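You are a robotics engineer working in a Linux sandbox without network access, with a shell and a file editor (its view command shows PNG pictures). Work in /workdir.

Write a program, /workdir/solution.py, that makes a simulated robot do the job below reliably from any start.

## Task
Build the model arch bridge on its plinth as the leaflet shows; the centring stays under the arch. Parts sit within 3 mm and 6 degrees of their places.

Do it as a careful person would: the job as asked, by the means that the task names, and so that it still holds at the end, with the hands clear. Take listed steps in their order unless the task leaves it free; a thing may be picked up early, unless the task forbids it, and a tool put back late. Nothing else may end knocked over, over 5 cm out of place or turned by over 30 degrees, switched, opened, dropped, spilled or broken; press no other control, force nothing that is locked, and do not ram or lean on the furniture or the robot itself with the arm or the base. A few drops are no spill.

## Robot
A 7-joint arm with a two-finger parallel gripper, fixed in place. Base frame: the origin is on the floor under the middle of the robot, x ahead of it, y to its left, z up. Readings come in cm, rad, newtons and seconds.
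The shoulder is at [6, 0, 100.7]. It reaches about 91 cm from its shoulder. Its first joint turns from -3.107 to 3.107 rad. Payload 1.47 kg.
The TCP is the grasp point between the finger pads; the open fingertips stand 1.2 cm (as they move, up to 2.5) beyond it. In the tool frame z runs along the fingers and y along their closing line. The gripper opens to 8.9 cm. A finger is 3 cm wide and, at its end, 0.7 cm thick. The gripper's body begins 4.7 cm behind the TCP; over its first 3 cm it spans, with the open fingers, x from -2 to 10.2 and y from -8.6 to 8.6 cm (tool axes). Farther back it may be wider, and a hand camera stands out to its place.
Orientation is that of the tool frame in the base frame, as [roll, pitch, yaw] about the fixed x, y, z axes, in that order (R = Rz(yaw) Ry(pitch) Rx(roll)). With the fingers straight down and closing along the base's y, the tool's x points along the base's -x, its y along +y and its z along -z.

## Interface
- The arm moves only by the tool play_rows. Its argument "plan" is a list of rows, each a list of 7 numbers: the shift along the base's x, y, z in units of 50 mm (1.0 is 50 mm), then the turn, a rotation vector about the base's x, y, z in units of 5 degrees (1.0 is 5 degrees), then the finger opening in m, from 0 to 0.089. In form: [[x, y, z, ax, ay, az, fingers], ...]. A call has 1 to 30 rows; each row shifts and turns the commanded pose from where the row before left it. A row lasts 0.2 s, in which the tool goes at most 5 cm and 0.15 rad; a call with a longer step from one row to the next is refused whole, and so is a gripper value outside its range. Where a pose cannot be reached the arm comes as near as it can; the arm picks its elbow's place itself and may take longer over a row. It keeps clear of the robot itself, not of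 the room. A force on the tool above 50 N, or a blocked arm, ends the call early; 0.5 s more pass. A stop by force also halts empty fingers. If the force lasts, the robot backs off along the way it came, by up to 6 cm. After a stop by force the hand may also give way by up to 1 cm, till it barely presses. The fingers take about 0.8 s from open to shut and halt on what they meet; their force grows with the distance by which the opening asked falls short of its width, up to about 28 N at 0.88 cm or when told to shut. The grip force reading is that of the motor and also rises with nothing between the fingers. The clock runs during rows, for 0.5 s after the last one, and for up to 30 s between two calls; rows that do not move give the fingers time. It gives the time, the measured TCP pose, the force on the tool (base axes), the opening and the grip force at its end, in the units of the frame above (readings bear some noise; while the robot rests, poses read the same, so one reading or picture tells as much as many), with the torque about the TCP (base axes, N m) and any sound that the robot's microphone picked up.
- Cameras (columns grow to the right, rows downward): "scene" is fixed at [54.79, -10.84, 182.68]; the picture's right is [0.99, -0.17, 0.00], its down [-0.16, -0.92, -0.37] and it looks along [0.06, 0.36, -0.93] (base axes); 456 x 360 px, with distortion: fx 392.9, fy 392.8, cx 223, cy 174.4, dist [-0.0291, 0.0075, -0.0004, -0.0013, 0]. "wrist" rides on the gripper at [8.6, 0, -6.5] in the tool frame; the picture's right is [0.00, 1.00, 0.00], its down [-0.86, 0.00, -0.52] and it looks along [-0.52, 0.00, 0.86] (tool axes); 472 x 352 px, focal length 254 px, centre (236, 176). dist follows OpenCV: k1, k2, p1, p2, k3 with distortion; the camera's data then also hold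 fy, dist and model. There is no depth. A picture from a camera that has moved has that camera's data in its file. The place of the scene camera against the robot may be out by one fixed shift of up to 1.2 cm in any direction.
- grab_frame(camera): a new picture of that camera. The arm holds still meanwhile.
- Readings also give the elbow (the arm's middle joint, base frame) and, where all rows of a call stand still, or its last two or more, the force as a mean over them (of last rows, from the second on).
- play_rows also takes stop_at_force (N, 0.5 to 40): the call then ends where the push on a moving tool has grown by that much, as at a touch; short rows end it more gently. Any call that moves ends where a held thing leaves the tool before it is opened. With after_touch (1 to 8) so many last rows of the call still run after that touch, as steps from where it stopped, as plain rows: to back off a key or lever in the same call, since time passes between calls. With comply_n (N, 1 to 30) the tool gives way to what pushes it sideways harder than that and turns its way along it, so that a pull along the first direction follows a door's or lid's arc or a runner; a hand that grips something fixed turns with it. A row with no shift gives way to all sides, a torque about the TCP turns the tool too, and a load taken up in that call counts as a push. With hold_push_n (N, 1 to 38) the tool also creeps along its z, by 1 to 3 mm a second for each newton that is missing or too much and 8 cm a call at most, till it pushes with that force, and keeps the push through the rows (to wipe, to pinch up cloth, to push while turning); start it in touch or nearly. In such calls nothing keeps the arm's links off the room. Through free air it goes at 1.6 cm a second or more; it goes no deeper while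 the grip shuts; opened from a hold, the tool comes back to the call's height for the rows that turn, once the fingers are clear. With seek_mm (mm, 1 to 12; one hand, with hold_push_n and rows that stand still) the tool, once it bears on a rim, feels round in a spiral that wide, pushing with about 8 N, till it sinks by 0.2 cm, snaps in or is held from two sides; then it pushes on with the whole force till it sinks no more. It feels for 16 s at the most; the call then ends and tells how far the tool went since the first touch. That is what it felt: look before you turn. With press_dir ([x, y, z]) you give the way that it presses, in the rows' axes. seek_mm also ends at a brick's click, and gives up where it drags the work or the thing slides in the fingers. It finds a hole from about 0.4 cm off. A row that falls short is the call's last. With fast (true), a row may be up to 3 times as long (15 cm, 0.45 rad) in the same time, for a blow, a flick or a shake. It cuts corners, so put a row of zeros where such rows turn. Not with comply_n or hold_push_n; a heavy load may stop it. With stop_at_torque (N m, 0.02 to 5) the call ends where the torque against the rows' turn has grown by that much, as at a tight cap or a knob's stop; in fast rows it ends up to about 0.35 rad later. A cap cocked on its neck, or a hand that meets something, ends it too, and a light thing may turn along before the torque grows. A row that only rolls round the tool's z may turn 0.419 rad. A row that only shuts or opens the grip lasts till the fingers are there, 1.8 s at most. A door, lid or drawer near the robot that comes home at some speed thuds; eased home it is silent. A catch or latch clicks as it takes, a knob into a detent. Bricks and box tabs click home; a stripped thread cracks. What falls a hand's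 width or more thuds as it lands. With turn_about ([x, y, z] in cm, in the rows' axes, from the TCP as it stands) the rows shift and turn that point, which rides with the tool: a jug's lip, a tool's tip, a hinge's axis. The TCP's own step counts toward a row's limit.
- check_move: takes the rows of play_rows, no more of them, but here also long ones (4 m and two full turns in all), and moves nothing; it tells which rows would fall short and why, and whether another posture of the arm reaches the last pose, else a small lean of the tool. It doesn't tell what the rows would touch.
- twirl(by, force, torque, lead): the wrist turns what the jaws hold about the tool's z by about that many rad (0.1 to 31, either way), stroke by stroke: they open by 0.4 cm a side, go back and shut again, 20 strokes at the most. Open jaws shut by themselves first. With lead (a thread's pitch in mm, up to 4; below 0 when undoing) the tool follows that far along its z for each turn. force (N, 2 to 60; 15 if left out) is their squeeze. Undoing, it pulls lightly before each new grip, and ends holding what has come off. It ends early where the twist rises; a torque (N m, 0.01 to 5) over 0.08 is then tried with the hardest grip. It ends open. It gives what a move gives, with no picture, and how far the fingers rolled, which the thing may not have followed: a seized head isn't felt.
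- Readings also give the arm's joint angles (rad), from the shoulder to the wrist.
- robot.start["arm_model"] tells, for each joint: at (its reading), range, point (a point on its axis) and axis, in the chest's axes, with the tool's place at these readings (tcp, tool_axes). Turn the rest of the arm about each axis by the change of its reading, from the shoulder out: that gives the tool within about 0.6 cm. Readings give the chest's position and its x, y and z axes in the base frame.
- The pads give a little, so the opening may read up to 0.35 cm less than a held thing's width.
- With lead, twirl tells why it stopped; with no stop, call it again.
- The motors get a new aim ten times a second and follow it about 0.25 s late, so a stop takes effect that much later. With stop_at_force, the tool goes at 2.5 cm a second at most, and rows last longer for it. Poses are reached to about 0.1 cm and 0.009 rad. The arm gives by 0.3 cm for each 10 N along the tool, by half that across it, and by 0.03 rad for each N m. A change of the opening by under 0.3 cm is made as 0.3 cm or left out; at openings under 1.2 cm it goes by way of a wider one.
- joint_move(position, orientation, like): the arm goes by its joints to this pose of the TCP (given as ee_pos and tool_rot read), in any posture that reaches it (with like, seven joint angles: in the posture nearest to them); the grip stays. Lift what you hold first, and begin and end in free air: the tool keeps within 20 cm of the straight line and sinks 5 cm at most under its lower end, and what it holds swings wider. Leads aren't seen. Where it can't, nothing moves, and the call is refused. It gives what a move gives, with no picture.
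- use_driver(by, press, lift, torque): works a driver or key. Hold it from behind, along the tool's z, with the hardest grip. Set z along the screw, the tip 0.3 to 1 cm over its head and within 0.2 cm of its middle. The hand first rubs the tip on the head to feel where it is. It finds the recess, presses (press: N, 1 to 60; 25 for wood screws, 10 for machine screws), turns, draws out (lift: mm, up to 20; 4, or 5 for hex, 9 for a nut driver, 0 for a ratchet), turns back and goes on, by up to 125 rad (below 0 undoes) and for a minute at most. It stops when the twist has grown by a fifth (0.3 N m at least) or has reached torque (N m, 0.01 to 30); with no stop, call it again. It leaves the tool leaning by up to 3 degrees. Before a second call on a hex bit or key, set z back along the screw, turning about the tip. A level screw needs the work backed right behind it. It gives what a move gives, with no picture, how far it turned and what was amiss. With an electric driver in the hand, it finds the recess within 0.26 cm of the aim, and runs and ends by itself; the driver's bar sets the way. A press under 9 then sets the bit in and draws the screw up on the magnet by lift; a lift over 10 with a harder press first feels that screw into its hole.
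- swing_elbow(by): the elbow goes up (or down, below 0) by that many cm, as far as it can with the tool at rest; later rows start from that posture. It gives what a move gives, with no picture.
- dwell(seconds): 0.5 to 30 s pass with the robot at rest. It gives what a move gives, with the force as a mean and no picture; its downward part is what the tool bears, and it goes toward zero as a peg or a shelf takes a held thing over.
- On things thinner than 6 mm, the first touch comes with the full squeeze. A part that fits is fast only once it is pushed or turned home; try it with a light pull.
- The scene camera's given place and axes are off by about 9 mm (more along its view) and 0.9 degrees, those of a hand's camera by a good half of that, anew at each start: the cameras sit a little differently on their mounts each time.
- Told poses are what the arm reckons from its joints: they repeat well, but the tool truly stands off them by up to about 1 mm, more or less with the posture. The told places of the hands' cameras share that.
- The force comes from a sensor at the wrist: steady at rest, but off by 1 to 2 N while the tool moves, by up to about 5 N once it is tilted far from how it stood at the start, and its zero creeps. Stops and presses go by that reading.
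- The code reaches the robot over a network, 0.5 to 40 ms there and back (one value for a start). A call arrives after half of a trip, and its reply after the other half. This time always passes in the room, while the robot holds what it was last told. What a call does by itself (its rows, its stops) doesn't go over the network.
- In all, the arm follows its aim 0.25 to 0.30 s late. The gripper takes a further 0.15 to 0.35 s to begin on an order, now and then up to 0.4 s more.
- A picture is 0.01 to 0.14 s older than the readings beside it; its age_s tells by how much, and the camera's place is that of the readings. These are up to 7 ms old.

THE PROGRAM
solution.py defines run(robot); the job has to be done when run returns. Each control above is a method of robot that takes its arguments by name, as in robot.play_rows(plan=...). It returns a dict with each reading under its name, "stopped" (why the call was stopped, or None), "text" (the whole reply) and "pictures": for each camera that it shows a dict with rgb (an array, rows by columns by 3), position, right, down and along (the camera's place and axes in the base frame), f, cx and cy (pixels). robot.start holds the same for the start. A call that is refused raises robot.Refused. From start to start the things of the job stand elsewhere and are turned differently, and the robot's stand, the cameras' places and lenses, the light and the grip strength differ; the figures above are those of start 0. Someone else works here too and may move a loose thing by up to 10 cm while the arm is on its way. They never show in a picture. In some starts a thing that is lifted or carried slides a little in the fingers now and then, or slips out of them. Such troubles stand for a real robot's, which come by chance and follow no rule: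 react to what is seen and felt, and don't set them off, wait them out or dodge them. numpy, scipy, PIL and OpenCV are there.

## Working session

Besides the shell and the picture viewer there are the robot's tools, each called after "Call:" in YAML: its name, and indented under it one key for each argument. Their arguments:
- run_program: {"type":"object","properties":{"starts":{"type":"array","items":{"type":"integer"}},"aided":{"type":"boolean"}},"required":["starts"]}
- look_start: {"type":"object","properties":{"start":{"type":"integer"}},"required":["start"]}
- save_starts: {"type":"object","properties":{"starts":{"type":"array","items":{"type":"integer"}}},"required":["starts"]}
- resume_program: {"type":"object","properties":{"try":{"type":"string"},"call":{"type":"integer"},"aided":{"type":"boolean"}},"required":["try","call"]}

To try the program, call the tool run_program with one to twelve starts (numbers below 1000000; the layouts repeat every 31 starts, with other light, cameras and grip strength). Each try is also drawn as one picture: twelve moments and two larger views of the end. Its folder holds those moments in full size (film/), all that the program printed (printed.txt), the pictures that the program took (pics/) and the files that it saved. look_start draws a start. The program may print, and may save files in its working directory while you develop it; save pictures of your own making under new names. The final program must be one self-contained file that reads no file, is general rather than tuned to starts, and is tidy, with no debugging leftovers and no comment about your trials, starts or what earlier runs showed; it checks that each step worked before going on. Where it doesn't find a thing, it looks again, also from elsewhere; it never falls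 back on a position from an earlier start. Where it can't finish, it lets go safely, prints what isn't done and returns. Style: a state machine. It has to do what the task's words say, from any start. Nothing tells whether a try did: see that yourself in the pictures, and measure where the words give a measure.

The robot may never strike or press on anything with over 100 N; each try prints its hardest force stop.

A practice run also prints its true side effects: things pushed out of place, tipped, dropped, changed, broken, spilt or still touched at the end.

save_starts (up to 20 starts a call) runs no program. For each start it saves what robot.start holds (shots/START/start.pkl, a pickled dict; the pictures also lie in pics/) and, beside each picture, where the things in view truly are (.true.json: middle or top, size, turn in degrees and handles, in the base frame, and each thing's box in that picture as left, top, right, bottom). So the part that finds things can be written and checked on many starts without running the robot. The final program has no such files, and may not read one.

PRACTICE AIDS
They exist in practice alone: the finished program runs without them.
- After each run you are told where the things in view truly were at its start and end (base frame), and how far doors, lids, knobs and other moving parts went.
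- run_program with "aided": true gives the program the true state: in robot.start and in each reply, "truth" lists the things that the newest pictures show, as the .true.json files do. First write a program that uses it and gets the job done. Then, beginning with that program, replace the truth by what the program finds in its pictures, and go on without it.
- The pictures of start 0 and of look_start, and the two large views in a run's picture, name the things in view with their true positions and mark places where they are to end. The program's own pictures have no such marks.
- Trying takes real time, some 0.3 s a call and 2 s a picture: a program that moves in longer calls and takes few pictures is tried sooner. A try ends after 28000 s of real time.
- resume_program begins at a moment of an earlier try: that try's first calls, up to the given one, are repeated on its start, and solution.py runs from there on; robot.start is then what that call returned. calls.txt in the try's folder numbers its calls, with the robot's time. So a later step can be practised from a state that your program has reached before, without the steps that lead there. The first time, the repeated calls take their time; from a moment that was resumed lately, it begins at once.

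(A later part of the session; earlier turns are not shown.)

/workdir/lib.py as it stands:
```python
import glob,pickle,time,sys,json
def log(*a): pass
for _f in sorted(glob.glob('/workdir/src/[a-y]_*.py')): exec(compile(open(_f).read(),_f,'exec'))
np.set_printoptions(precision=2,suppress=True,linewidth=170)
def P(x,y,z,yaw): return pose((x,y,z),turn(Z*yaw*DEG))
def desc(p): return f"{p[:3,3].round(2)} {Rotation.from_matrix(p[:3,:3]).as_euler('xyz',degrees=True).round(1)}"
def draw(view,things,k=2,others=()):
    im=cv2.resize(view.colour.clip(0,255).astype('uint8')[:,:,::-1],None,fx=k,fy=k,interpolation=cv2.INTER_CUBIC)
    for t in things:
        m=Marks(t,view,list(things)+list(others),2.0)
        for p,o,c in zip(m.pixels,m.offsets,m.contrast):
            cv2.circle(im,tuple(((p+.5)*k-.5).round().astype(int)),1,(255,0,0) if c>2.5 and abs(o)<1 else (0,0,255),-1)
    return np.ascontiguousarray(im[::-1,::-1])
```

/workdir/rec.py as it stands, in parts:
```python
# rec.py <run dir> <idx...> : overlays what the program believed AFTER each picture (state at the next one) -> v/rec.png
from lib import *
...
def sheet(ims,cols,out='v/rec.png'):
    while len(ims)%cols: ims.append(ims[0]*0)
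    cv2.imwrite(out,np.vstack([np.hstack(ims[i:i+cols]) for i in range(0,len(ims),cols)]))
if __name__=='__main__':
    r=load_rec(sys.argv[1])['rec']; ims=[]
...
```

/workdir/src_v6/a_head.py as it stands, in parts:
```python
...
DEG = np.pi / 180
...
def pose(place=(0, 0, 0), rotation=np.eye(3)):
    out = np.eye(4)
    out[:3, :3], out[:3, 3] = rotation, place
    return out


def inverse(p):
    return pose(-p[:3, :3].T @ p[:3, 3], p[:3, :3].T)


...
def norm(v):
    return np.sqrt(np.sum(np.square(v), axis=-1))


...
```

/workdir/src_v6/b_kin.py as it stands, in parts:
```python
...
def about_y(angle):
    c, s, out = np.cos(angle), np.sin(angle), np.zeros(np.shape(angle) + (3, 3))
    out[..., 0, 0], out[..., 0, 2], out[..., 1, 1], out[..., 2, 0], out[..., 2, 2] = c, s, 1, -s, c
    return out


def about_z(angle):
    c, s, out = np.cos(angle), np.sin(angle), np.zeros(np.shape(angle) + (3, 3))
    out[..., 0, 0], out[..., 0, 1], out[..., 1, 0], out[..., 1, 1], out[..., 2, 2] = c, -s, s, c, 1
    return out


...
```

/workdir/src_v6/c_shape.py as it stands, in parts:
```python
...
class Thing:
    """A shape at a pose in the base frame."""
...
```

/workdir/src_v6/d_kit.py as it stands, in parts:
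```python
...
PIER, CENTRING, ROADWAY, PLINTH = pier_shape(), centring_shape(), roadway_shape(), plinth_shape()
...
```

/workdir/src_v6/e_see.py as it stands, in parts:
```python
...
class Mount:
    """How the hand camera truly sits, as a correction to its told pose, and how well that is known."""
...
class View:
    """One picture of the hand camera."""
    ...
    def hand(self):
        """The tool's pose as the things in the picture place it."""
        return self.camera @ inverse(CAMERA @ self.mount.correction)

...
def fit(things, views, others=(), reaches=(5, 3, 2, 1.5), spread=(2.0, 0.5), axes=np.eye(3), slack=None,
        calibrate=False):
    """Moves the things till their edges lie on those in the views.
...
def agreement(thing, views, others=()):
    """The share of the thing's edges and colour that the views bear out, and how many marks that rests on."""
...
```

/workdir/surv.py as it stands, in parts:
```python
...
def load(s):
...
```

Call:
run_program:
  starts: [500013,500014,500015,500016,500017,500018,500019,500020,500021,500022,500023,500024]
  aided: false

```text
start 500013: the program ran to its end; ended at 887 s after 498 calls; force stops 0; side effects: none; picture: runs/022_start500013/film.png
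truly, at the start (base frame, cm): bridge pier middle [45.9, 49.9, 86.8], turned -98.0 degrees; bridge pier middle [79.6, 17.1, 86.8], turned 144.0 degrees; arch centring middle [37.8, 43.5, 84.7], turned -42.0 degrees; arch stone middle [28.3, 40.3, 82.9], turned -51.0 degrees; arch stone middle [36.1, 32.6, 82.9], turned 117.0 degrees; arch stone middle [64.1, 8.1, 82.9], turned 104.0 degrees; arch stone middle [59.4, 3.5, 82.9], turned 48.0 degrees; keystone middle [74.1, 10.2, 83.1], turned 45.0 degrees; roadway middle [48.4, 19.4, 82.4], turned -44.0 degrees; bridge plinth middle [57.6, 28.6, 82.3], turned -45.0 degrees; model board middle [55.5, 26.5, 80.7], turned -45.0 degrees; bridge leaflet middle [73.4, 44.8, 93.3], turned -46.0 degrees
truly, at the end (base frame, cm): bridge pier middle [64.6, 21.4, 88.0], turned -45.0 degrees; bridge pier middle [50.5, 35.7, 88.0], turned 135.0 degrees; arch centring middle [57.6, 28.6, 85.9], turned 135.0 degrees; arch stone middle [60.1, 26.1, 89.7], turned 135.0 degrees; arch stone middle [62.2, 24.0, 87.5], turned 135.0 degrees; arch stone middle [55.1, 31.1, 89.6], turned -45.0 degrees; arch stone middle [53.0, 33.1, 87.5], turned 135.0 degrees; keystone middle [57.7, 28.6, 90.6], turned 135.0 degrees; roadway middle [57.5, 28.6, 93.4], turned 135.0 degrees; model board middle [55.5, 26.5, 80.7], turned -45.0 degrees; bridge plinth middle [57.6, 28.6, 82.3], turned -45.0 degrees; bridge leaflet middle [73.4, 44.8, 93.3], turned -46.0 degrees
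truly, parts that move: label printer print key slides from 0 (shut) to 3 (open) mm: -0 at the start, -0 to -0 on the way, -0 at the end
line_up: the arm was stopped (the held thing left the tool; the commanded pose is now the measured one)
line_up: the way to the bridge is blocked
take: the arch stone doesn't come up
line_up: the arm was stopped (the held thing left the tool; the commanded pose is now the measured one)
approach: a part is no longer where it was
The bridge stands.

start 500014: the program ran to its end; ended at 653 s after 363 calls; force stops 0; side effects: none; picture: runs/022_start500014/film.png
truly, at the start (base frame, cm): bridge pier middle [33.7, 56.7, 86.8], turned 133.0 degrees; bridge pier middle [77.1, 15.6, 86.8], turned 22.0 degrees; arch centring middle [27.2, 47.0, 84.7], turned -42.0 degrees; arch stone middle [20.1, 42.6, 82.9], turned -137.0 degrees; arch stone middle [25.0, 35.4, 82.9], turned -172.0 degrees; arch stone middle [49.5, 8.5, 82.9], turned -23.0 degrees; arch stone middle [66.5, 6.9, 82.9], turned -120.0 degrees; keystone middle [62.0, 0.4, 83.1], turned -26.0 degrees; roadway middle [37.8, 23.0, 82.4], turned -44.0 degrees; bridge plinth middle [47.0, 32.2, 82.3], turned -45.0 degrees; model board middle [44.9, 30.1, 80.7], turned -45.0 degrees; bridge leaflet middle [62.6, 47.7, 93.3], turned -45.0 degrees
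truly, at the end (base frame, cm): bridge pier middle [54.1, 25.0, 88.0], turned -45.0 degrees; bridge pier middle [40.0, 39.2, 88.0], turned 134.0 degrees; arch centring middle [47.0, 32.0, 85.9], turned 135.0 degrees; arch stone middle [51.6, 27.5, 87.5], turned -45.0 degrees; arch stone middle [49.6, 29.6, 89.7], turned 135.0 degrees; arch stone middle [44.6, 34.6, 89.6], turned 135.0 degrees; arch stone middle [42.5, 36.6, 87.5], turned -46.0 degrees; keystone middle [47.0, 32.1, 90.6], turned 134.0 degrees; roadway middle [47.1, 32.1, 93.4], turned -45.0 degrees; model board middle [44.9, 30.1, 80.7], turned -45.0 degrees; bridge plinth middle [47.0, 32.1, 82.3], turned -45.0 degrees; bridge leaflet middle [62.6, 47.7, 93.3], turned -45.0 degrees
truly, parts that move: label printer print key slides from 0 (shut) to 3 (open) mm: -0 at the start, -0 to -0 on the way, -0 at the end
The bridge stands.

start 500015: the program ran to its end; ended at 952 s after 515 calls; force stops 0; side effects: none; picture: runs/022_start500015/film.png
truly, at the start (base frame, cm): bridge pier middle [42.6, 59.7, 86.8], turned -158.0 degrees; bridge pier middle [84.5, 35.5, 82.2], turned -11.0 degrees; arch centring middle [34.3, 54.1, 84.7], turned -42.0 degrees; arch stone middle [26.0, 53.3, 82.9], turned -121.0 degrees; arch stone middle [33.3, 45.9, 82.9], turned -121.0 degrees; arch stone middle [72.9, 24.7, 82.9], turned -131.0 degrees; arch stone middle [62.2, 14.8, 82.9], turned 144.0 degrees; keystone middle [71.6, 14.3, 83.1], turned -11.0 degrees; roadway middle [44.9, 30.1, 82.4], turned -44.0 degrees
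truly, at the end (base frame, cm): bridge pier middle [61.1, 32.0, 88.0], turned -45.0 degrees; bridge pier middle [47.0, 46.3, 88.0], turned 135.0 degrees; arch centring middle [54.1, 39.2, 85.9], turned 135.0 degrees; arch stone middle [51.5, 41.7, 89.6], turned -45.0 degrees; arch stone middle [56.7, 36.7, 89.6], turned 135.0 degrees; arch stone middle [58.6, 34.6, 87.5], turned 135.0 degrees; arch stone middle [49.3, 43.8, 87.6], turned -45.0 degrees; keystone middle [54.0, 39.3, 90.6], turned 135.0 degrees; roadway middle [54.0, 39.2, 93.4], turned -45.0 degrees; model board middle [52.0, 37.1, 80.7], turned -45.0 degrees; bridge plinth middle [54.0, 39.1, 82.3], turned -45.0 degrees; bridge leaflet middle [69.6, 54.8, 93.3], turned -45.0 degrees
truly, parts that move: label printer print key slides from 0 (shut) to 3 (open) mm: -0 at the start, -0 to -0 on the way, -0 at the end
The bridge stands.

start 500016: the program ran to its end; ended at 659 s after 389 calls; force stops 0; side effects: none; picture: runs/022_start500016/film.png
truly, at the start (base frame, cm): bridge pier middle [45.6, 48.4, 86.8], turned 135.0 degrees; bridge pier middle [88.2, 6.9, 86.8], turned 105.0 degrees; arch centring middle [48.9, 41.2, 84.7], turned -131.0 degrees; arch stone middle [32.1, 32.0, 82.9], turned 84.0 degrees; arch stone middle [38.0, 27.4, 82.9], turned 177.0 degrees; arch stone middle [64.3, 3.0, 82.9], turned -62.0 degrees; arch stone middle [72.6, 1.2, 82.9], turned -15.0 degrees; keystone middle [75.2, 9.5, 83.1], turned 148.0 degrees; roadway middle [52.0, 15.9, 82.4], turned -44.0 degrees; model board middle [59.0, 23.0, 80.7], turned -45.0 degrees; bridge plinth middle [61.2, 25.1, 82.3], turned -45.0 degrees
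truly, at the end (base frame, cm): bridge pier middle [68.2, 18.0, 88.0], turned -45.0 degrees; bridge pier middle [54.0, 32.2, 88.0], turned 135.0 degrees; arch centring middle [61.1, 25.1, 85.9], turned -45.0 degrees; arch stone middle [56.5, 29.7, 87.6], turned -45.0 degrees; arch stone middle [58.6, 27.6, 89.6], turned -45.0 degrees; arch stone middle [65.7, 20.5, 87.5], turned -45.0 degrees; arch stone middle [63.7, 22.6, 89.6], turned 135.0 degrees; keystone middle [61.1, 25.2, 90.6], turned -45.0 degrees; roadway middle [61.1, 25.1, 93.4], turned -45.0 degrees; model board middle [59.0, 23.0, 80.7], turned -45.0 degrees; bridge plinth middle [61.1, 25.1, 82.3], turned -45.0 degrees; bridge leaflet middle [76.7, 40.6, 93.3], turned -45.0 degrees
truly, parts that move: label printer print key slides from 0 (shut) to 3 (open) mm: -0 at the start, -0 to -0 on the way, -0 at the end
The bridge stands.

start 500017: the program ran to its end; ended at 753 s after 386 calls; force stops 0; side effects: bridge plinth was pushed out of place; picture: runs/022_start500017/film.png
truly, at the start (base frame, cm): bridge pier middle [44.9, 55.5, 86.8], turned -150.0 degrees; bridge pier middle [84.8, 18.2, 86.8], turned 128.0 degrees; arch centring middle [37.8, 50.6, 84.7], turned -42.0 degrees; arch stone middle [30.3, 49.2, 82.9], turned 133.0 degrees; arch stone middle [33.9, 36.8, 82.9], turned 27.0 degrees; arch stone middle [74.0, 15.4, 82.9], turned -62.0 degrees; arch stone middle [65.0, 6.4, 82.9], turned -61.0 degrees; keystone middle [80.0, 11.5, 83.1], turned 70.0 degrees; roadway middle [48.4, 26.5, 82.4], turned -44.0 degrees; model board middle [55.5, 33.6, 80.7], turned -45.0 degrees; bridge plinth middle [57.6, 35.7, 82.3], turned -45.0 degrees
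truly, at the end (base frame, cm): bridge pier middle [69.8, 16.6, 88.5], turned -165.0 degrees; arch centring middle [37.8, 50.6, 84.7], turned -42.0 degrees; arch stone middle [30.3, 49.2, 82.9], turned 133.0 degrees; arch stone middle [33.9, 36.8, 82.9], turned 27.0 degrees; arch stone middle [84.8, 1.4, 81.4], turned -44.0 degrees; arch stone middle [65.0, 6.4, 82.9], turned -61.0 degrees; keystone middle [89.1, 4.6, 81.6], turned 101.0 degrees; roadway middle [48.4, 26.5, 82.4], turned -44.0 degrees; model board middle [55.5, 33.6, 80.7], turned -45.0 degrees; bridge leaflet middle [73.2, 51.2, 93.3], turned -45.0 degrees; bridge plinth middle [73.6, 15.2, 82.3], turned -44.0 degrees
truly, parts that move: label printer print key slides from 0 (shut) to 3 (open) mm: -0 at the start, -0 to -0 on the way, -0 at the end; label printer z key slides from 0 (shut) to 3 (open) mm: -0 at the start, -0 to -0 on the way, -0 at the end
line_up: the plinth is no longer where it was
recover: the hand can't be drawn clear
line_up: the plinth is no longer where it was
line_up: the plinth is no longer where it was
Not found: pier
Not done: left pier, right pier, centring, left lower stone, right lower stone, left upper stone, right upper stone, keystone, roadway

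start 500018: the program ran to its end; ended at 654 s after 375 calls; force stops 0; side effects: none; picture: runs/022_start500018/film.png
truly, at the start (base frame, cm): bridge pier middle [48.5, 63.0, 82.2], turned -70.0 degrees; bridge pier middle [77.6, 15.5, 86.8], turned 51.0 degrees; arch centring middle [43.6, 43.4, 84.7], turned -136.0 degrees; arch stone middle [28.3, 40.3, 82.9], turned -51.0 degrees; arch stone middle [33.9, 36.3, 82.9], turned -79.0 degrees; arch stone middle [62.2, 8.2, 82.9], turned 34.0 degrees; arch stone middle [68.2, -2.3, 82.9], turned 146.0 degrees; keystone middle [73.8, 4.9, 83.1], turned -61.0 degrees; roadway middle [48.4, 19.4, 82.4], turned -44.0 degrees; bridge plinth middle [57.6, 28.6, 82.3], turned -45.0 degrees; model board middle [55.5, 26.5, 80.7], turned -45.0 degrees; bridge leaflet middle [73.2, 44.2, 93.3], turned -45.0 degrees
truly, at the end (base frame, cm): bridge pier middle [64.7, 21.5, 88.0], turned -45.0 degrees; bridge pier middle [50.5, 35.7, 88.0], turned 135.0 degrees; arch centring middle [57.6, 28.7, 85.9], turned -45.0 degrees; arch stone middle [62.2, 24.1, 87.5], turned -45.0 degrees; arch stone middle [60.1, 26.1, 89.6], turned -45.0 degrees; arch stone middle [55.1, 31.2, 89.7], turned -45.0 degrees; arch stone middle [53.0, 33.2, 87.5], turned -45.0 degrees; keystone middle [57.7, 28.6, 90.6], turned 135.0 degrees; roadway middle [57.6, 28.6, 93.4], turned -45.0 degrees; model board middle [55.5, 26.5, 80.7], turned -45.0 degrees; bridge plinth middle [57.6, 28.6, 82.3], turned -45.0 degrees; bridge leaflet middle [73.2, 44.2, 93.3], turned -45.0 degrees
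truly, parts that move: label printer print key slides from 0 (shut) to 3 (open) mm: -0 at the start, -0 to -0 on the way, -0 at the end; label printer delete key slides from 0 (shut) to 3 (open) mm: -0 at the start, -0 to -0 on the way, -0 at the end
The bridge stands.

start 500019: the program ran to its end; ended at 799 s after 445 calls; force stops 0; side effects: none; picture: runs/022_start500019/film.png
truly, at the start (base frame, cm): bridge pier middle [40.9, 52.2, 86.8], turned 164.0 degrees; bridge pier middle [80.3, 12.9, 86.8], turned -145.0 degrees; arch centring middle [34.3, 40.0, 84.7], turned -42.0 degrees; arch stone middle [24.7, 36.8, 82.9], turned -51.0 degrees; arch stone middle [27.9, 29.9, 82.9], turned 156.0 degrees; arch stone middle [75.5, 6.4, 82.9], turned -105.0 degrees; arch stone middle [63.4, -6.7, 82.9], turned -97.0 degrees; keystone middle [65.5, 5.3, 83.1], turned -22.0 degrees; roadway middle [44.9, 15.9, 82.4], turned -44.0 degrees; bridge plinth middle [54.1, 25.1, 82.3], turned -45.0 degrees; model board middle [52.0, 23.0, 80.7], turned -45.0 degrees; bridge leaflet middle [69.6, 40.6, 93.3], turned -45.0 degrees
truly, at the end (base frame, cm): bridge pier middle [46.9, 32.2, 88.0], turned 134.0 degrees; bridge pier middle [61.0, 17.9, 88.0], turned -46.0 degrees; arch centring middle [54.0, 25.0, 85.9], turned 134.0 degrees; arch stone middle [49.4, 29.7, 87.6], turned 134.0 degrees; arch stone middle [51.4, 27.5, 89.6], turned -46.0 degrees; arch stone middle [56.4, 22.5, 89.7], turned 134.0 degrees; arch stone middle [58.5, 20.4, 87.5], turned 134.0 degrees; keystone middle [53.9, 25.1, 90.6], turned -46.0 degrees; roadway middle [53.9, 25.1, 93.4], turned 135.0 degrees; model board middle [52.0, 23.0, 80.7], turned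 -45.0 degrees; bridge plinth middle [53.9, 25.0, 82.3], turned -46.0 degrees; bridge leaflet middle [69.6, 40.6, 93.3], turned -45.0 degrees
truly, parts that move: label printer print key slides from 0 (shut) to 3 (open) mm: -0 at the start, -0 to -0 on the way, -0 at the end
line_up: the arm was stopped (the held thing left the tool; the commanded pose is now the measured one)
line_up: the arm was stopped (the held thing left the tool; the commanded pose is now the measured one)
The bridge stands.

start 500020: the program ran to its end; ended at 613 s after 349 calls; force stops 0; side effects: none; picture: runs/022_start500020/film.png
truly, at the start (base frame, cm): bridge pier middle [35.0, 52.0, 86.8], turned 135.0 degrees; bridge pier middle [78.3, 10.0, 86.8], turned 140.0 degrees; arch centring middle [30.8, 43.5, 84.7], turned -42.0 degrees; arch stone middle [21.2, 40.3, 82.9], turned -51.0 degrees; arch stone middle [25.5, 34.6, 82.9], turned 71.0 degrees; arch stone middle [54.1, 3.9, 82.9], turned 47.0 degrees; arch stone middle [68.6, 2.8, 82.9], turned -38.0 degrees; keystone middle [61.8, 9.5, 83.1], turned 87.0 degrees; roadway middle [41.4, 19.4, 82.4], turned -44.0 degrees; model board middle [48.4, 26.5, 80.7], turned -45.0 degrees; bridge plinth middle [50.6, 28.6, 82.3], turned -45.0 degrees
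truly, at the end (base frame, cm): bridge pier middle [43.6, 35.9, 88.0], turned 135.0 degrees; bridge pier middle [57.7, 21.6, 88.0], turned -45.0 degrees; arch centring middle [50.6, 28.8, 85.9], turned 135.0 degrees; arch stone middle [55.1, 24.1, 87.5], turned -45.0 degrees; arch stone middle [53.2, 26.3, 89.6], turned -45.0 degrees; arch stone middle [46.1, 33.4, 87.5], turned -45.0 degrees; arch stone middle [48.2, 31.4, 89.7], turned -45.0 degrees; keystone middle [50.7, 28.7, 90.6], turned 135.0 degrees; roadway middle [50.6, 28.8, 93.4], turned 135.0 degrees; model board middle [48.4, 26.5, 80.7], turned -45.0 degrees; bridge plinth middle [50.6, 28.7, 82.3], turned -45.0 degrees; bridge leaflet middle [66.1, 44.2, 93.3], turned -45.0 degrees
truly, parts that move: label printer print key slides from 0 (shut) to 3 (open) mm: -0 at the start, -0 to -0 on the way, -0 at the end; label printer z key slides from 0 (shut) to 3 (open) mm: -0 at the start, -0 to -0 on the way, -0 at the end
The bridge stands.

start 500021: the program ran to its end; ended at 375 s after 201 calls; force stops 0; side effects: none; picture: runs/022_start500021/film.png
truly, at the start (base frame, cm): bridge pier middle [40.3, 60.7, 86.8], turned 14.0 degrees; bridge pier middle [78.5, 22.6, 86.8], turned 92.0 degrees; arch centring middle [37.8, 50.6, 84.7], turned -42.0 degrees; arch stone middle [26.5, 43.9, 82.9], turned 48.0 degrees; arch stone middle [36.4, 40.8, 82.9], turned 86.0 degrees; arch stone middle [76.2, 10.3, 82.9], turned -175.0 degrees; arch stone middle [65.1, 10.8, 82.9], turned -44.0 degrees; keystone middle [67.7, 2.9, 83.1], turned -142.0 degrees; roadway middle [48.4, 26.5, 82.4], turned -44.0 degrees
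truly, at the end (base frame, cm): bridge pier middle [66.3, 39.7, 84.4], turned -27.0 degrees; bridge pier middle [78.5, 22.6, 86.8], turned 92.0 degrees; arch centring middle [37.8, 50.6, 84.7], turned -42.0 degrees; arch stone middle [26.5, 43.9, 82.9], turned 48.0 degrees; arch stone middle [36.4, 40.8, 82.9], turned 86.0 degrees; arch stone middle [65.1, 10.8, 82.9], turned -44.0 degrees; roadway middle [48.4, 26.5, 82.4], turned -44.0 degrees; bridge plinth middle [57.6, 35.7, 82.3], turned -45.0 degrees; model board middle [55.5, 33.6, 80.7], turned -45.0 degrees; bridge leaflet middle [74.0, 52.2, 93.3], turned -47.0 degrees
truly, parts that move: label printer print key slides from 0 (shut) to 3 (open) mm: -0 at the start, -0 to -0 on the way, -0 at the end
line_up: the arm was stopped (the held thing left the tool; the commanded pose is now the measured one)
Not found: pier
Not done: left pier, right pier, centring, left lower stone, right lower stone, left upper stone, right upper stone, keystone, roadway

start 500022: the program ran to its end; ended at 625 s after 363 calls; force stops 0; side effects: none; picture: runs/022_start500022/film.png
truly, at the start (base frame, cm): bridge pier middle [29.6, 55.8, 86.8], turned 25.0 degrees; bridge pier middle [74.7, 21.7, 86.8], turned -128.0 degrees; arch centring middle [23.7, 50.6, 84.7], turned -42.0 degrees; arch stone middle [14.8, 49.3, 82.9], turned 74.0 degrees; arch stone middle [23.1, 42.7, 82.9], turned 43.0 degrees; arch stone middle [55.1, 15.9, 82.9], turned 175.0 degrees; arch stone middle [65.8, 11.2, 82.9], turned -160.0 degrees; keystone middle [63.3, 19.3, 83.1], turned 173.0 degrees; roadway middle [34.3, 26.5, 82.4], turned -44.0 degrees; bridge plinth middle [43.5, 35.7, 82.3],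 turned -45.0 degrees; model board middle [41.4, 33.6, 80.7], turned -45.0 degrees; bridge leaflet middle [59.0, 51.2, 93.3], turned -45.0 degrees
truly, at the end (base frame, cm): bridge pier middle [36.3, 43.0, 88.0], turned 134.0 degrees; bridge pier middle [50.3, 28.6, 88.0], turned -45.0 degrees; arch centring middle [43.3, 35.8, 85.9], turned 134.0 degrees; arch stone middle [47.8, 31.2, 87.5], turned 135.0 degrees; arch stone middle [45.9, 33.3, 89.6], turned 134.0 degrees; arch stone middle [40.8, 38.4, 89.7], turned -46.0 degrees; arch stone middle [38.8, 40.5, 87.5], turned -46.0 degrees; keystone middle [43.4, 35.8, 90.6], turned 134.0 degrees; roadway middle [43.3, 35.8, 93.4], turned -46.0 degrees; model board middle [41.4, 33.6, 80.7], turned -45.0 degrees; bridge plinth middle [43.3, 35.8, 82.3], turned -46.0 degrees; bridge leaflet middle [59.0, 51.2, 93.3], turned -45.0 degrees
truly, parts that move: label printer print key slides from 0 (shut) to 3 (open) mm: -0 at the start, -0 to -0 on the way, -0 at the end
The bridge stands.

start 500023: the program ran to its end; ended at 671 s after 374 calls; force stops 0; side effects: none; picture: runs/022_start500023/film.png
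truly, at the start (base frame, cm): bridge pier middle [51.3, 50.5, 86.8], turned -168.0 degrees; bridge pier middle [85.5, 14.4, 86.8], turned 170.0 degrees; arch centring middle [44.9, 43.5, 84.7], turned -42.0 degrees; arch stone middle [37.3, 39.6, 82.9], turned -33.0 degrees; arch stone middle [41.4, 34.3, 82.9], turned -48.0 degrees; arch stone middle [75.0, 4.5, 82.9], turned -117.0 degrees; arch stone middle [76.4, -4.3, 82.9], turned 104.0 degrees; keystone middle [90.1, -0.1, 81.8], turned -55.0 degrees; roadway middle [55.5, 19.4, 82.4], turned -44.0 degrees
truly, at the end (base frame, cm): bridge pier middle [71.8, 21.5, 88.0], turned -45.0 degrees; bridge pier middle [57.6, 35.8, 88.0], turned 135.0 degrees; arch centring middle [64.7, 28.6, 85.9], turned 135.0 degrees; arch stone middle [69.3, 24.0, 87.5], turned -45.0 degrees; arch stone middle [60.1, 33.2, 87.5], turned 135.0 degrees; arch stone middle [62.2, 31.2, 89.6], turned -45.0 degrees; arch stone middle [67.3, 26.1, 89.7], turned 135.0 degrees; keystone middle [64.7, 28.7, 90.6], turned -45.0 degrees; roadway middle [64.8, 28.7, 93.4], turned -45.0 degrees; bridge plinth middle [64.7, 28.6, 82.3], turned -45.0 degrees; model board middle [62.6, 26.5, 80.7], turned -45.0 degrees; bridge leaflet middle [80.2, 44.2, 93.3], turned -45.0 degrees
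truly, parts that move: label printer print key slides from 0 (shut) to 3 (open) mm: -0 at the start, -0 to -0 on the way, -0 at the end
The bridge stands.

start 500024: the program ran to its end; ended at 628 s after 371 calls; force stops 0; side effects: none; picture: runs/022_start500024/film.png
truly, at the start (base frame, cm): bridge pier middle [43.3, 36.4, 86.8], turned 48.0 degrees; bridge pier middle [87.3, 6.2, 85.3], turned -53.0 degrees; arch centring middle [37.8, 29.3, 84.7], turned -42.0 degrees; arch stone middle [30.3, 23.1, 82.9], turned 13.0 degrees; arch stone middle [35.3, 16.3, 82.9], turned 134.0 degrees; arch stone middle [69.2, -1.9, 82.9], turned -44.0 degrees; arch stone middle [82.5, -12.9, 81.8], turned -50.0 degrees; keystone middle [69.1, -18.5, 83.1], turned -132.0 degrees; roadway middle [48.4, 5.3, 82.4], turned -44.0 degrees; bridge plinth middle [57.6, 14.5, 82.3], turned -45.0 degrees; model board middle [55.5, 12.4, 80.7], turned -45.0 degrees; bridge leaflet middle [73.2, 30.0, 93.3], turned -45.0 degrees; loan card middle [41.0, 55.2, 80.1], turned -135.0 degrees
truly, at the end (base frame, cm): bridge pier middle [50.5, 21.5, 88.0], turned 135.0 degrees; bridge pier middle [64.7, 7.3, 88.0], turned -45.0 degrees; arch centring middle [57.6, 14.4, 85.9], turned -45.0 degrees; arch stone middle [60.1, 11.9, 89.6], turned -46.0 degrees; arch stone middle [62.2, 9.8, 87.5], turned 134.0 degrees; arch stone middle [55.1, 17.0, 89.7], turned -45.0 degrees; arch stone middle [53.0, 19.0, 87.5], turned 135.0 degrees; keystone middle [57.7, 14.4, 90.6], turned 134.0 degrees; roadway middle [57.6, 14.4, 93.4], turned -45.0 degrees; model board middle [55.5, 12.4, 80.7], turned -45.0 degrees; bridge plinth middle [57.6, 14.4, 82.3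], turned -45.0 degrees; bridge leaflet middle [73.2, 30.0, 93.3], turned -45.0 degrees
truly, parts that move: label printer print key slides from 0 (shut) to 3 (open) mm: -0 at the start, -0 to -0 on the way, -0 at the end
The bridge stands.
```

```bash
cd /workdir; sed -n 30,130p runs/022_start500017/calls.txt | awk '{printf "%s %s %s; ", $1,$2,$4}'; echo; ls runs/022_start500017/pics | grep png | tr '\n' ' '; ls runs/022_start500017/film
```

```text
30 46.8 grab_frame; 31 49.8 joint_move; 32 50.8 dwell; 33 50.8 grab_frame; 34 57.8 joint_move; 35 58.8 dwell; 36 58.8 grab_frame; 37 90.3 play_rows; 38 94.6 joint_move; 39 95.6 dwell; 40 95.6 grab_frame; 41 99.1 play_rows; 42 100.2 dwell; 43 100.2 grab_frame; 44 103.6 play_rows; 45 105.2 play_rows; 46 106.7 play_rows; 47 107.7 dwell; 48 107.7 grab_frame; 49 111.2 joint_move; 50 112.2 dwell; 51 112.2 grab_frame; 52 113.2 dwell; 53 117.8 play_rows; 54 118.8 dwell; 55 119.7 play_rows; 56 128.9 joint_move; 57 130.1 play_rows; 58 131.4 play_rows; 59 134.1 play_rows; 60 139.4 joint_move; 61 140.4 dwell; 62 140.4 grab_frame; 63 142.9 joint_move; 64 143.9 dwell; 65 143.9 grab_frame; 66 148.9 joint_move; 67 149.9 dwell; 68 149.9 grab_frame; 69 151.7 joint_move; 70 152.8 dwell; 71 152.8 grab_frame; 72 158.7 joint_move; 73 159.8 dwell; 74 159.8 grab_frame; 75 162.1 joint_move; 76 163.2 dwell; 77 163.2 grab_frame; 78 165.6 joint_move; 79 166.6 dwell; 80 166.6 grab_frame; 81 168.2 joint_move; 82 169.2 dwell; 83 169.2 grab_frame; 84 171.2 joint_move; 85 172.2 dwell; 86 172.2 grab_frame; 87 173.7 joint_move; 88 174.7 dwell; 89 174.7 grab_frame; 90 177.1 joint_move; 91 178.1 dwell; 92 178.2 grab_frame; 93 183.9 joint_move; 94 185.0 dwell; 95 185.0 grab_frame; 96 187.6 joint_move; 97 188.6 dwell; 98 188.6 grab_frame; 99 214.1 joint_move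; 100 215.1 dwell; 101 215.1 grab_frame; 102 217.6 joint_move; 103 218.6 dwell; 104 218.6 grab_frame; 105 224.0 joint_move; 106 225.1 dwell; 107 225.1 grab_frame; 108 227.0 joint_move; 109 228.0 dwell; 110 228.0 grab_frame; 111 229.3 joint_move; 112 230.3 dwell; 113 230.3 grab_frame; 114 234.1 joint_move; 115 235.1 dwell; 116 235.1 grab_frame; 117 237.8 joint_move; 118 238.8 dwell; 119 238.8 grab_frame; 120 240.4 joint_move; 121 241.4 dwell; 122 241.4 grab_frame; 123 243.2 joint_move; 124 244.2 dwell; 125 244.2 grab_frame; 126 249.9 joint_move; 127 250.9 dwell; 128 251.0 grab_frame; 129 252.7 joint_move; 130 253.7 dwell; 
000_scene.png 000_wrist.png 004_wrist.png 008_wrist.png 011_wrist.png 015_wrist.png 019_wrist.png 022_wrist.png 026_wrist.png 029_wrist.png 033_wrist.png 036_wrist.png 040_wrist.png 044_wrist.png 050_wrist.png 053_wrist.png 059_wrist.png 063_wrist.png 077_wrist.png 080_wrist.png 084_wrist.png 087_wrist.png 091_wrist.png 094_wrist.png 097_wrist.png 101_wrist.png 104_wrist.png 107_wrist.png 111_wrist.png 114_wrist.png 118_wrist.png 122_wrist.png 125_wrist.png 128_wrist.png 132_wrist.png 135_wrist.png 138_wrist.png 141_wrist.png 145_wrist.png 148_wrist.png 151_wrist.png 155_wrist.png 160_wrist.png 163_wrist.png 169_wrist.png 172_wrist.png 182_wrist.png 185_wrist.png 189_wrist.png 192_wrist.png 195_wrist.png 198_wrist.png 202_wrist.png 205_wrist.png 208_wrist.png 211_wrist.png 214_wrist.png 218_wrist.png 221_wrist.png 224_wrist.png 228_wrist.png 231_wrist.png 234_wrist.png 237_wrist.png 240_wrist.png 243_wrist.png 247_wrist.png 250_wrist.png 253_wrist.png 256_wrist.png 261_wrist.png 264_wrist.png 269_wrist.png 272_wrist.png 282_wrist.png 286_wrist.png 289_wrist.png 292_wrist.png 295_wrist.png 298_wrist.png 301_wrist.png 305_wrist.png 308_wrist.png 311_wrist.png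 314_wrist.png 317_wrist.png 320_wrist.png 324_wrist.png 327_wrist.png 330_wrist.png 333_wrist.png 336_wrist.png 339_wrist.png 342_wrist.png 345_wrist.png 348_wrist.png 352_wrist.png 355_wrist.png 358_wrist.png 361_wrist.png 364_wrist.png 368_wrist.png 371_wrist.png 374_wrist.png 377_wrist.png 380_wrist.png 383_wrist.png 386_wrist.png 390_wrist.png 393_wrist.png 396_wrist.png 399_wrist.png 403_wrist.png 406_wrist.png 409_wrist.png 412_wrist.png 415_wrist.png 418_wrist.png 422_wrist.png 426_wrist.png 00_0s.png
01_24s.png
02_58s.png
03_111s.png
04_149s.png
05_188s.png
06_240s.png
07_313s.png
08_393s.png
09_500s.png
10_639s.png
11_753s.png
```

View /workdir/runs/022_start500017/film.png

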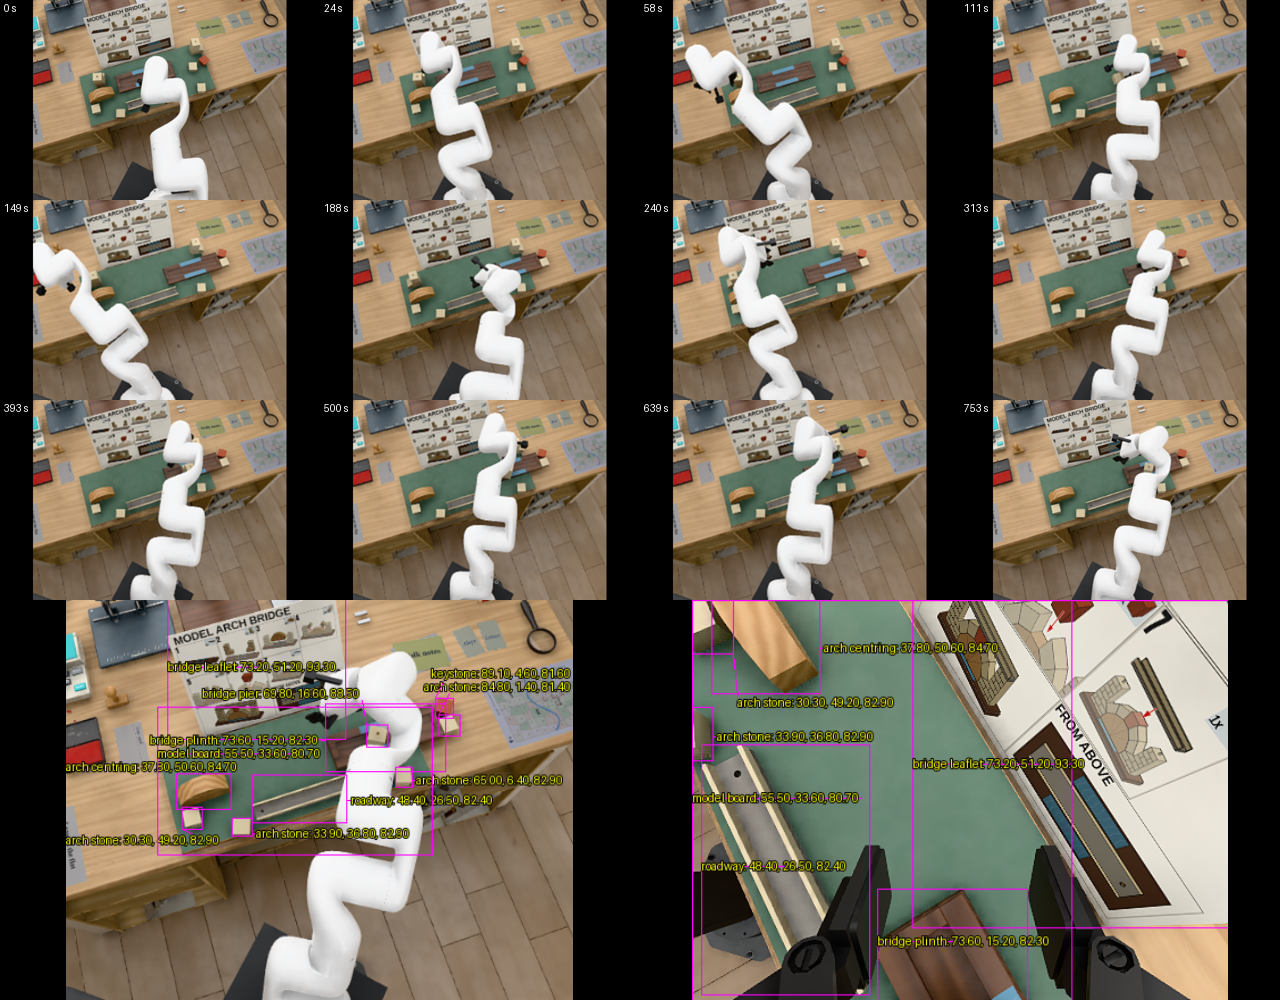

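```bash
cd /workdir; python - <<'E'
import cv2,numpy as np
d='runs/022_start500017/'
ims=[]
for n in ('036','040','050','053','059','063','077','080'):
    im=cv2.imread(d+f'pics/{n}_wrist.png'); cv2.putText(im,n,(5,20),0,.7,(0,255,255),2); ims.append(im)
f=cv2.imread(d+'film/03_111s.png'); print(f.shape); ims.append(cv2.resize(f,(472,352)))
cv2.imwrite('v/rec.png',np.vstack([np.hstack(ims[i:i+3]) for i in (0,3,6)]))
E
cat runs/022_start500017/pics/063_wrist.json | head -c 600; echo; head -c 700 runs/022_start500017/calls.txt
```

```text
(400, 640, 3)
{"position": [55.66, 31.55, 98.83], "right": [0.7039, 0.7102, 0.007], "down": [0.6076, -0.6072, 0.512], "along": [0.3679, -0.3562, -0.859], "f": 254.0, "cx": 236.0, "cy": 176.0, "age_s": 0.024}
1 7.6 s joint_move
2 8.6 s dwell
3 8.6 s grab_frame
4 11.9 s joint_move
5 12.9 s dwell
6 13.0 s grab_frame
7 14.3 s joint_move
8 15.4 s dwell
9 15.4 s grab_frame
10 17.7 s joint_move
11 18.7 s dwell
12 18.7 s grab_frame
13 24.5 s joint_move
14 25.5 s dwell
15 25.5 s grab_frame
16 27.4 s joint_move
17 28.4 s dwell
18 28.4 s grab_frame
19 32.7 s joint_move
20 33.7 s dwell
21 33.7 s grab_frame
22 35.5 s joint_move
23 36.5 s dwell
24 36.5 s grab_frame
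25 42.4 s joint_move
26 43.5 s dwell
27 43.5 s grab_frame
28 45.8 s joint_move
29 46.8 s dwell
30 46.8 s grab_frame
31 49.8 s joint_move
32 50.8 s dwell
33 50.8 s grab_frame
34 57.8 s joint_move
35 58.8 s dwell
36 58.8 s grab_frame
37 90.3 s play_r
```

View /workdir/v/rec.png

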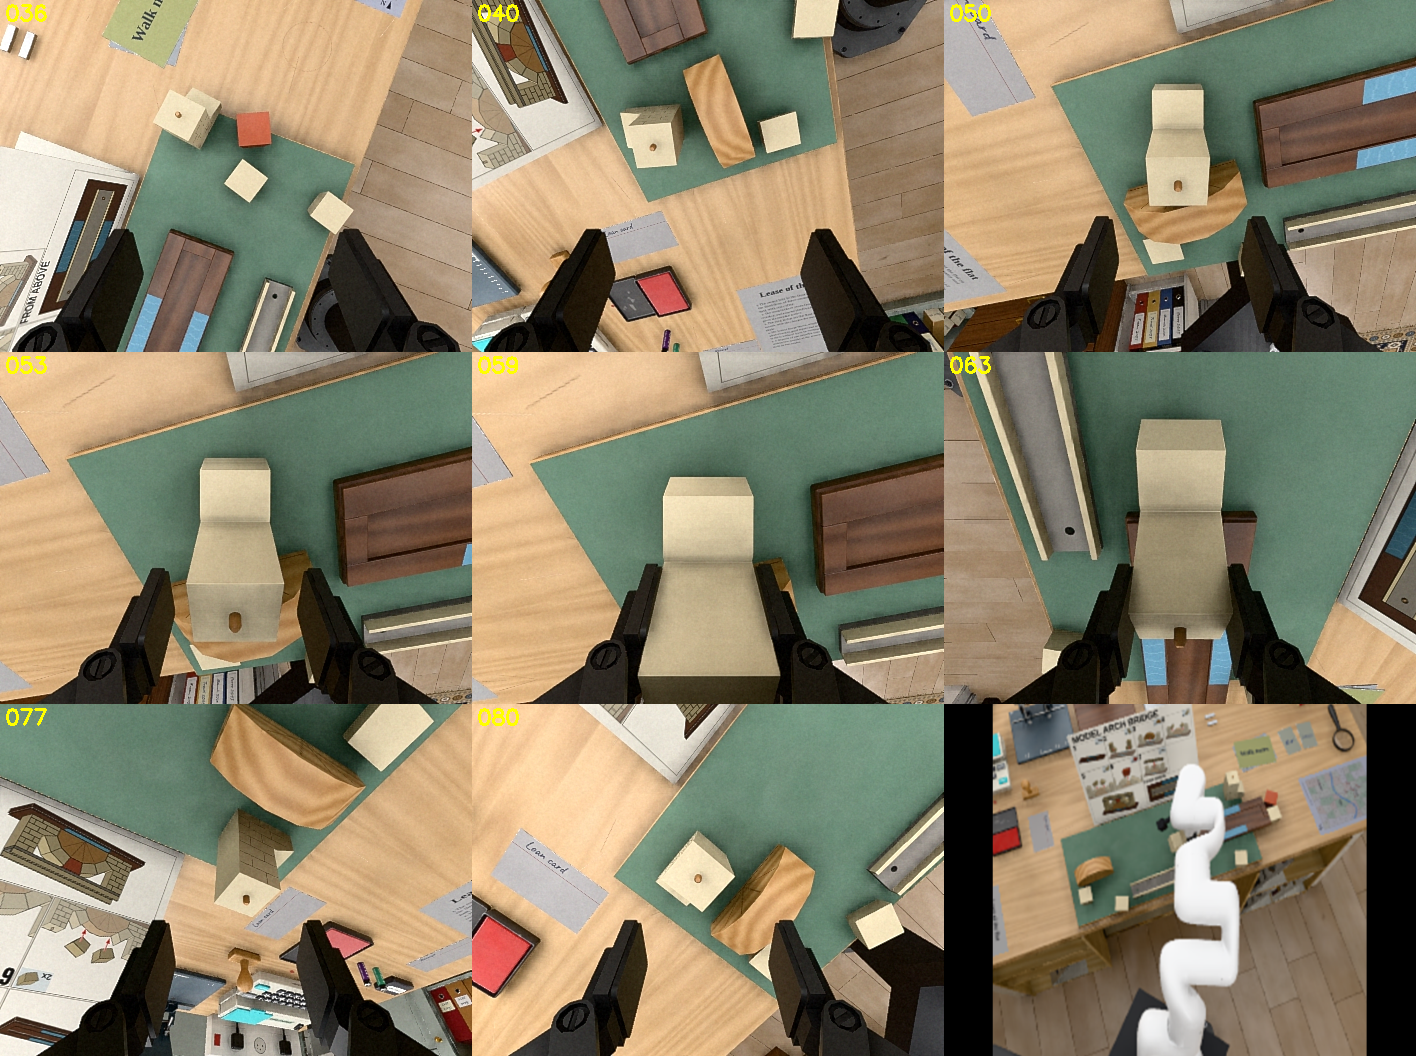

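```bash
cd /workdir; cat > pics.py <<'E'
# views from the pictures saved by a run of the final build
from rec import *
import json
def pic_of(run,n):
    b=f'/workdir/runs/{run}/pics/{int(n):03d}_wrist'; p=json.load(open(b+'.json')); p['rgb']=cv2.imread(b+'.png')[...,::-1].copy(); return p
def pic_ids(run): return sorted(int(f[:3]) for f in os.listdir(f'/workdir/runs/{run}/pics') if f.endswith('_wrist.png'))
if __name__=='__main__':
    ims=[]
    for n in sys.argv[2:]:
        im=pic_of(sys.argv[1],n)['rgb'][...,::-1].copy(); cv2.putText(im,n,(5,20),0,.7,(0,255,255),2); ims.append(im)
    sheet(ims,3)
E
cat > t_slid.py <<'E'
from pics import *
m=Mount()
for n in (59,63):
    v=View(pic_of('022_start500017',n),4.1,m); res=[]
    R0=np.array([[1,0,0],[0,-1,0],[0,0,-1.]])
    for flip in (0,np.pi):
      for a in np.arange(-30,31,10)*DEG:
        for z in np.arange(4,11,0.7):
          for x in (-3,-1.5,0,1.5,3):
            at=v.hand@pose((x,0,z),about_y(a)@about_z(flip)@R0); t=Thing(PIER,at)
            res.append((agreement(t,[v])[0],at))
    out=[]
    for s,at in sorted(res,key=lambda r:-r[0])[:40]:
        t=Thing(PIER,at); fit([t],[v],reaches=(12,8,5,3,2,1.5),spread=(0.6,0.2,0.6,0.02,0.1,0.02),axes=v.hand[:3,:3]); out.append((agreement(t,[v])[0],t.at))
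    s,at=max(out,key=lambda r:r[0]); print(n,round(s,2),'tool',v.hand[:3,3].round(1),v.hand[:3,2].round(2),'foot',at[:3,3].round(2),'in hand',(inverse(v.hand)@at)[:3,3].round(2),at[:3,2].round(2))
E
OMP_NUM_THREADS=1 timeout 500 python t_slid.py
python - <<'E'
import glob,re,numpy as np
o=[]
for f in sorted(glob.glob('/workdir/runs/01[4-9]*/log.txt')+glob.glob('/workdir/runs/020*/log.txt')):
    part='';st=''
    for l in open(f):
        if l.startswith('MOVE'): part=l.split(' mid')[0][5:]; ask='ASKEW' in l
        if l.startswith('STATE'): st=l.split()[1]
        m=re.match(r'  held \[(.*?)\] \[(.*)\]',l)
        if m:
            d=np.array(m[2].split(),float); sc=max(map(float,m[1].split(',')))
            if np.linalg.norm(d[:3])>0.45 and not ask: print(f.split('/')[3],part,st,sc,d.round(2))
E
```

```text
59 0.92 tool [44.5 55.2 91.5] [ 0.  0. -1.] foot [44.51 55.25 83.93] in hand [ 0.02 -0.    7.62] [0.01 0.   1.  ]
63 0.93 tool [61.8 25.5 92.3] [ 0.    0.01 -1.  ] foot [62.41 25.03 85.08] in hand [-0.85  0.03  7.2 ] [ 0.32 -0.33  0.89]
015_start1 pier line_up 1.0 [ 0.04  0.03  0.66 -0.    0.01  0.01]
015_start1 centring take 0.74 [ 0.08 -0.01  2.37 -0.    0.01  0.  ]
015_start19 arch stone take 0.92 [-0.27 -0.02  0.41 -0.01  0.06  0.01]
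015_start76 centring take 0.9 [ 0.17 -0.    1.98 -0.01  0.    0.  ]
015_start89 pier line_up 0.97 [-0.14 -0.03  0.6   0.   -0.02  0.  ]
015_start89 pier line_up 1.02 [ 0.05  0.01  0.54 -0.    0.    0.  ]
015_start91 arch stone line_up 0.98 [-0.14 -0.04  0.53  0.    0.01 -0.  ]
017_start1 centring line_up 1.0 [ 0.04  0.    0.54  0.01 -0.   -0.01]
018_start132 pier line_up 0.98 [ 0.04 -0.    0.5   0.    0.    0.  ]
018_start132 keystone line_up 0.89 [-0.   -0.03  0.63 -0.01  0.    0.01]
018_start134 arch stone line_up 0.91 [ 0.64 -0.05  0.85  0.01  0.14 -0.02]
018_start138 arch stone line_up 0.86 [ 0.45  0.02  0.39 -0.    0.31  0.  ]
018_start138 arch stone line_up 0.98 [-0.44 -0.02 -0.23 -0.   -0.27 -0.  ]
018_start142 arch stone line_up 0.9 [-0.01 -0.08  0.5  -0.01 -0.06  0.01]
020_start155 arch stone line_up 0.86 [ 0.29 -0.02  0.44 -0.    0.23  0.  ]
```

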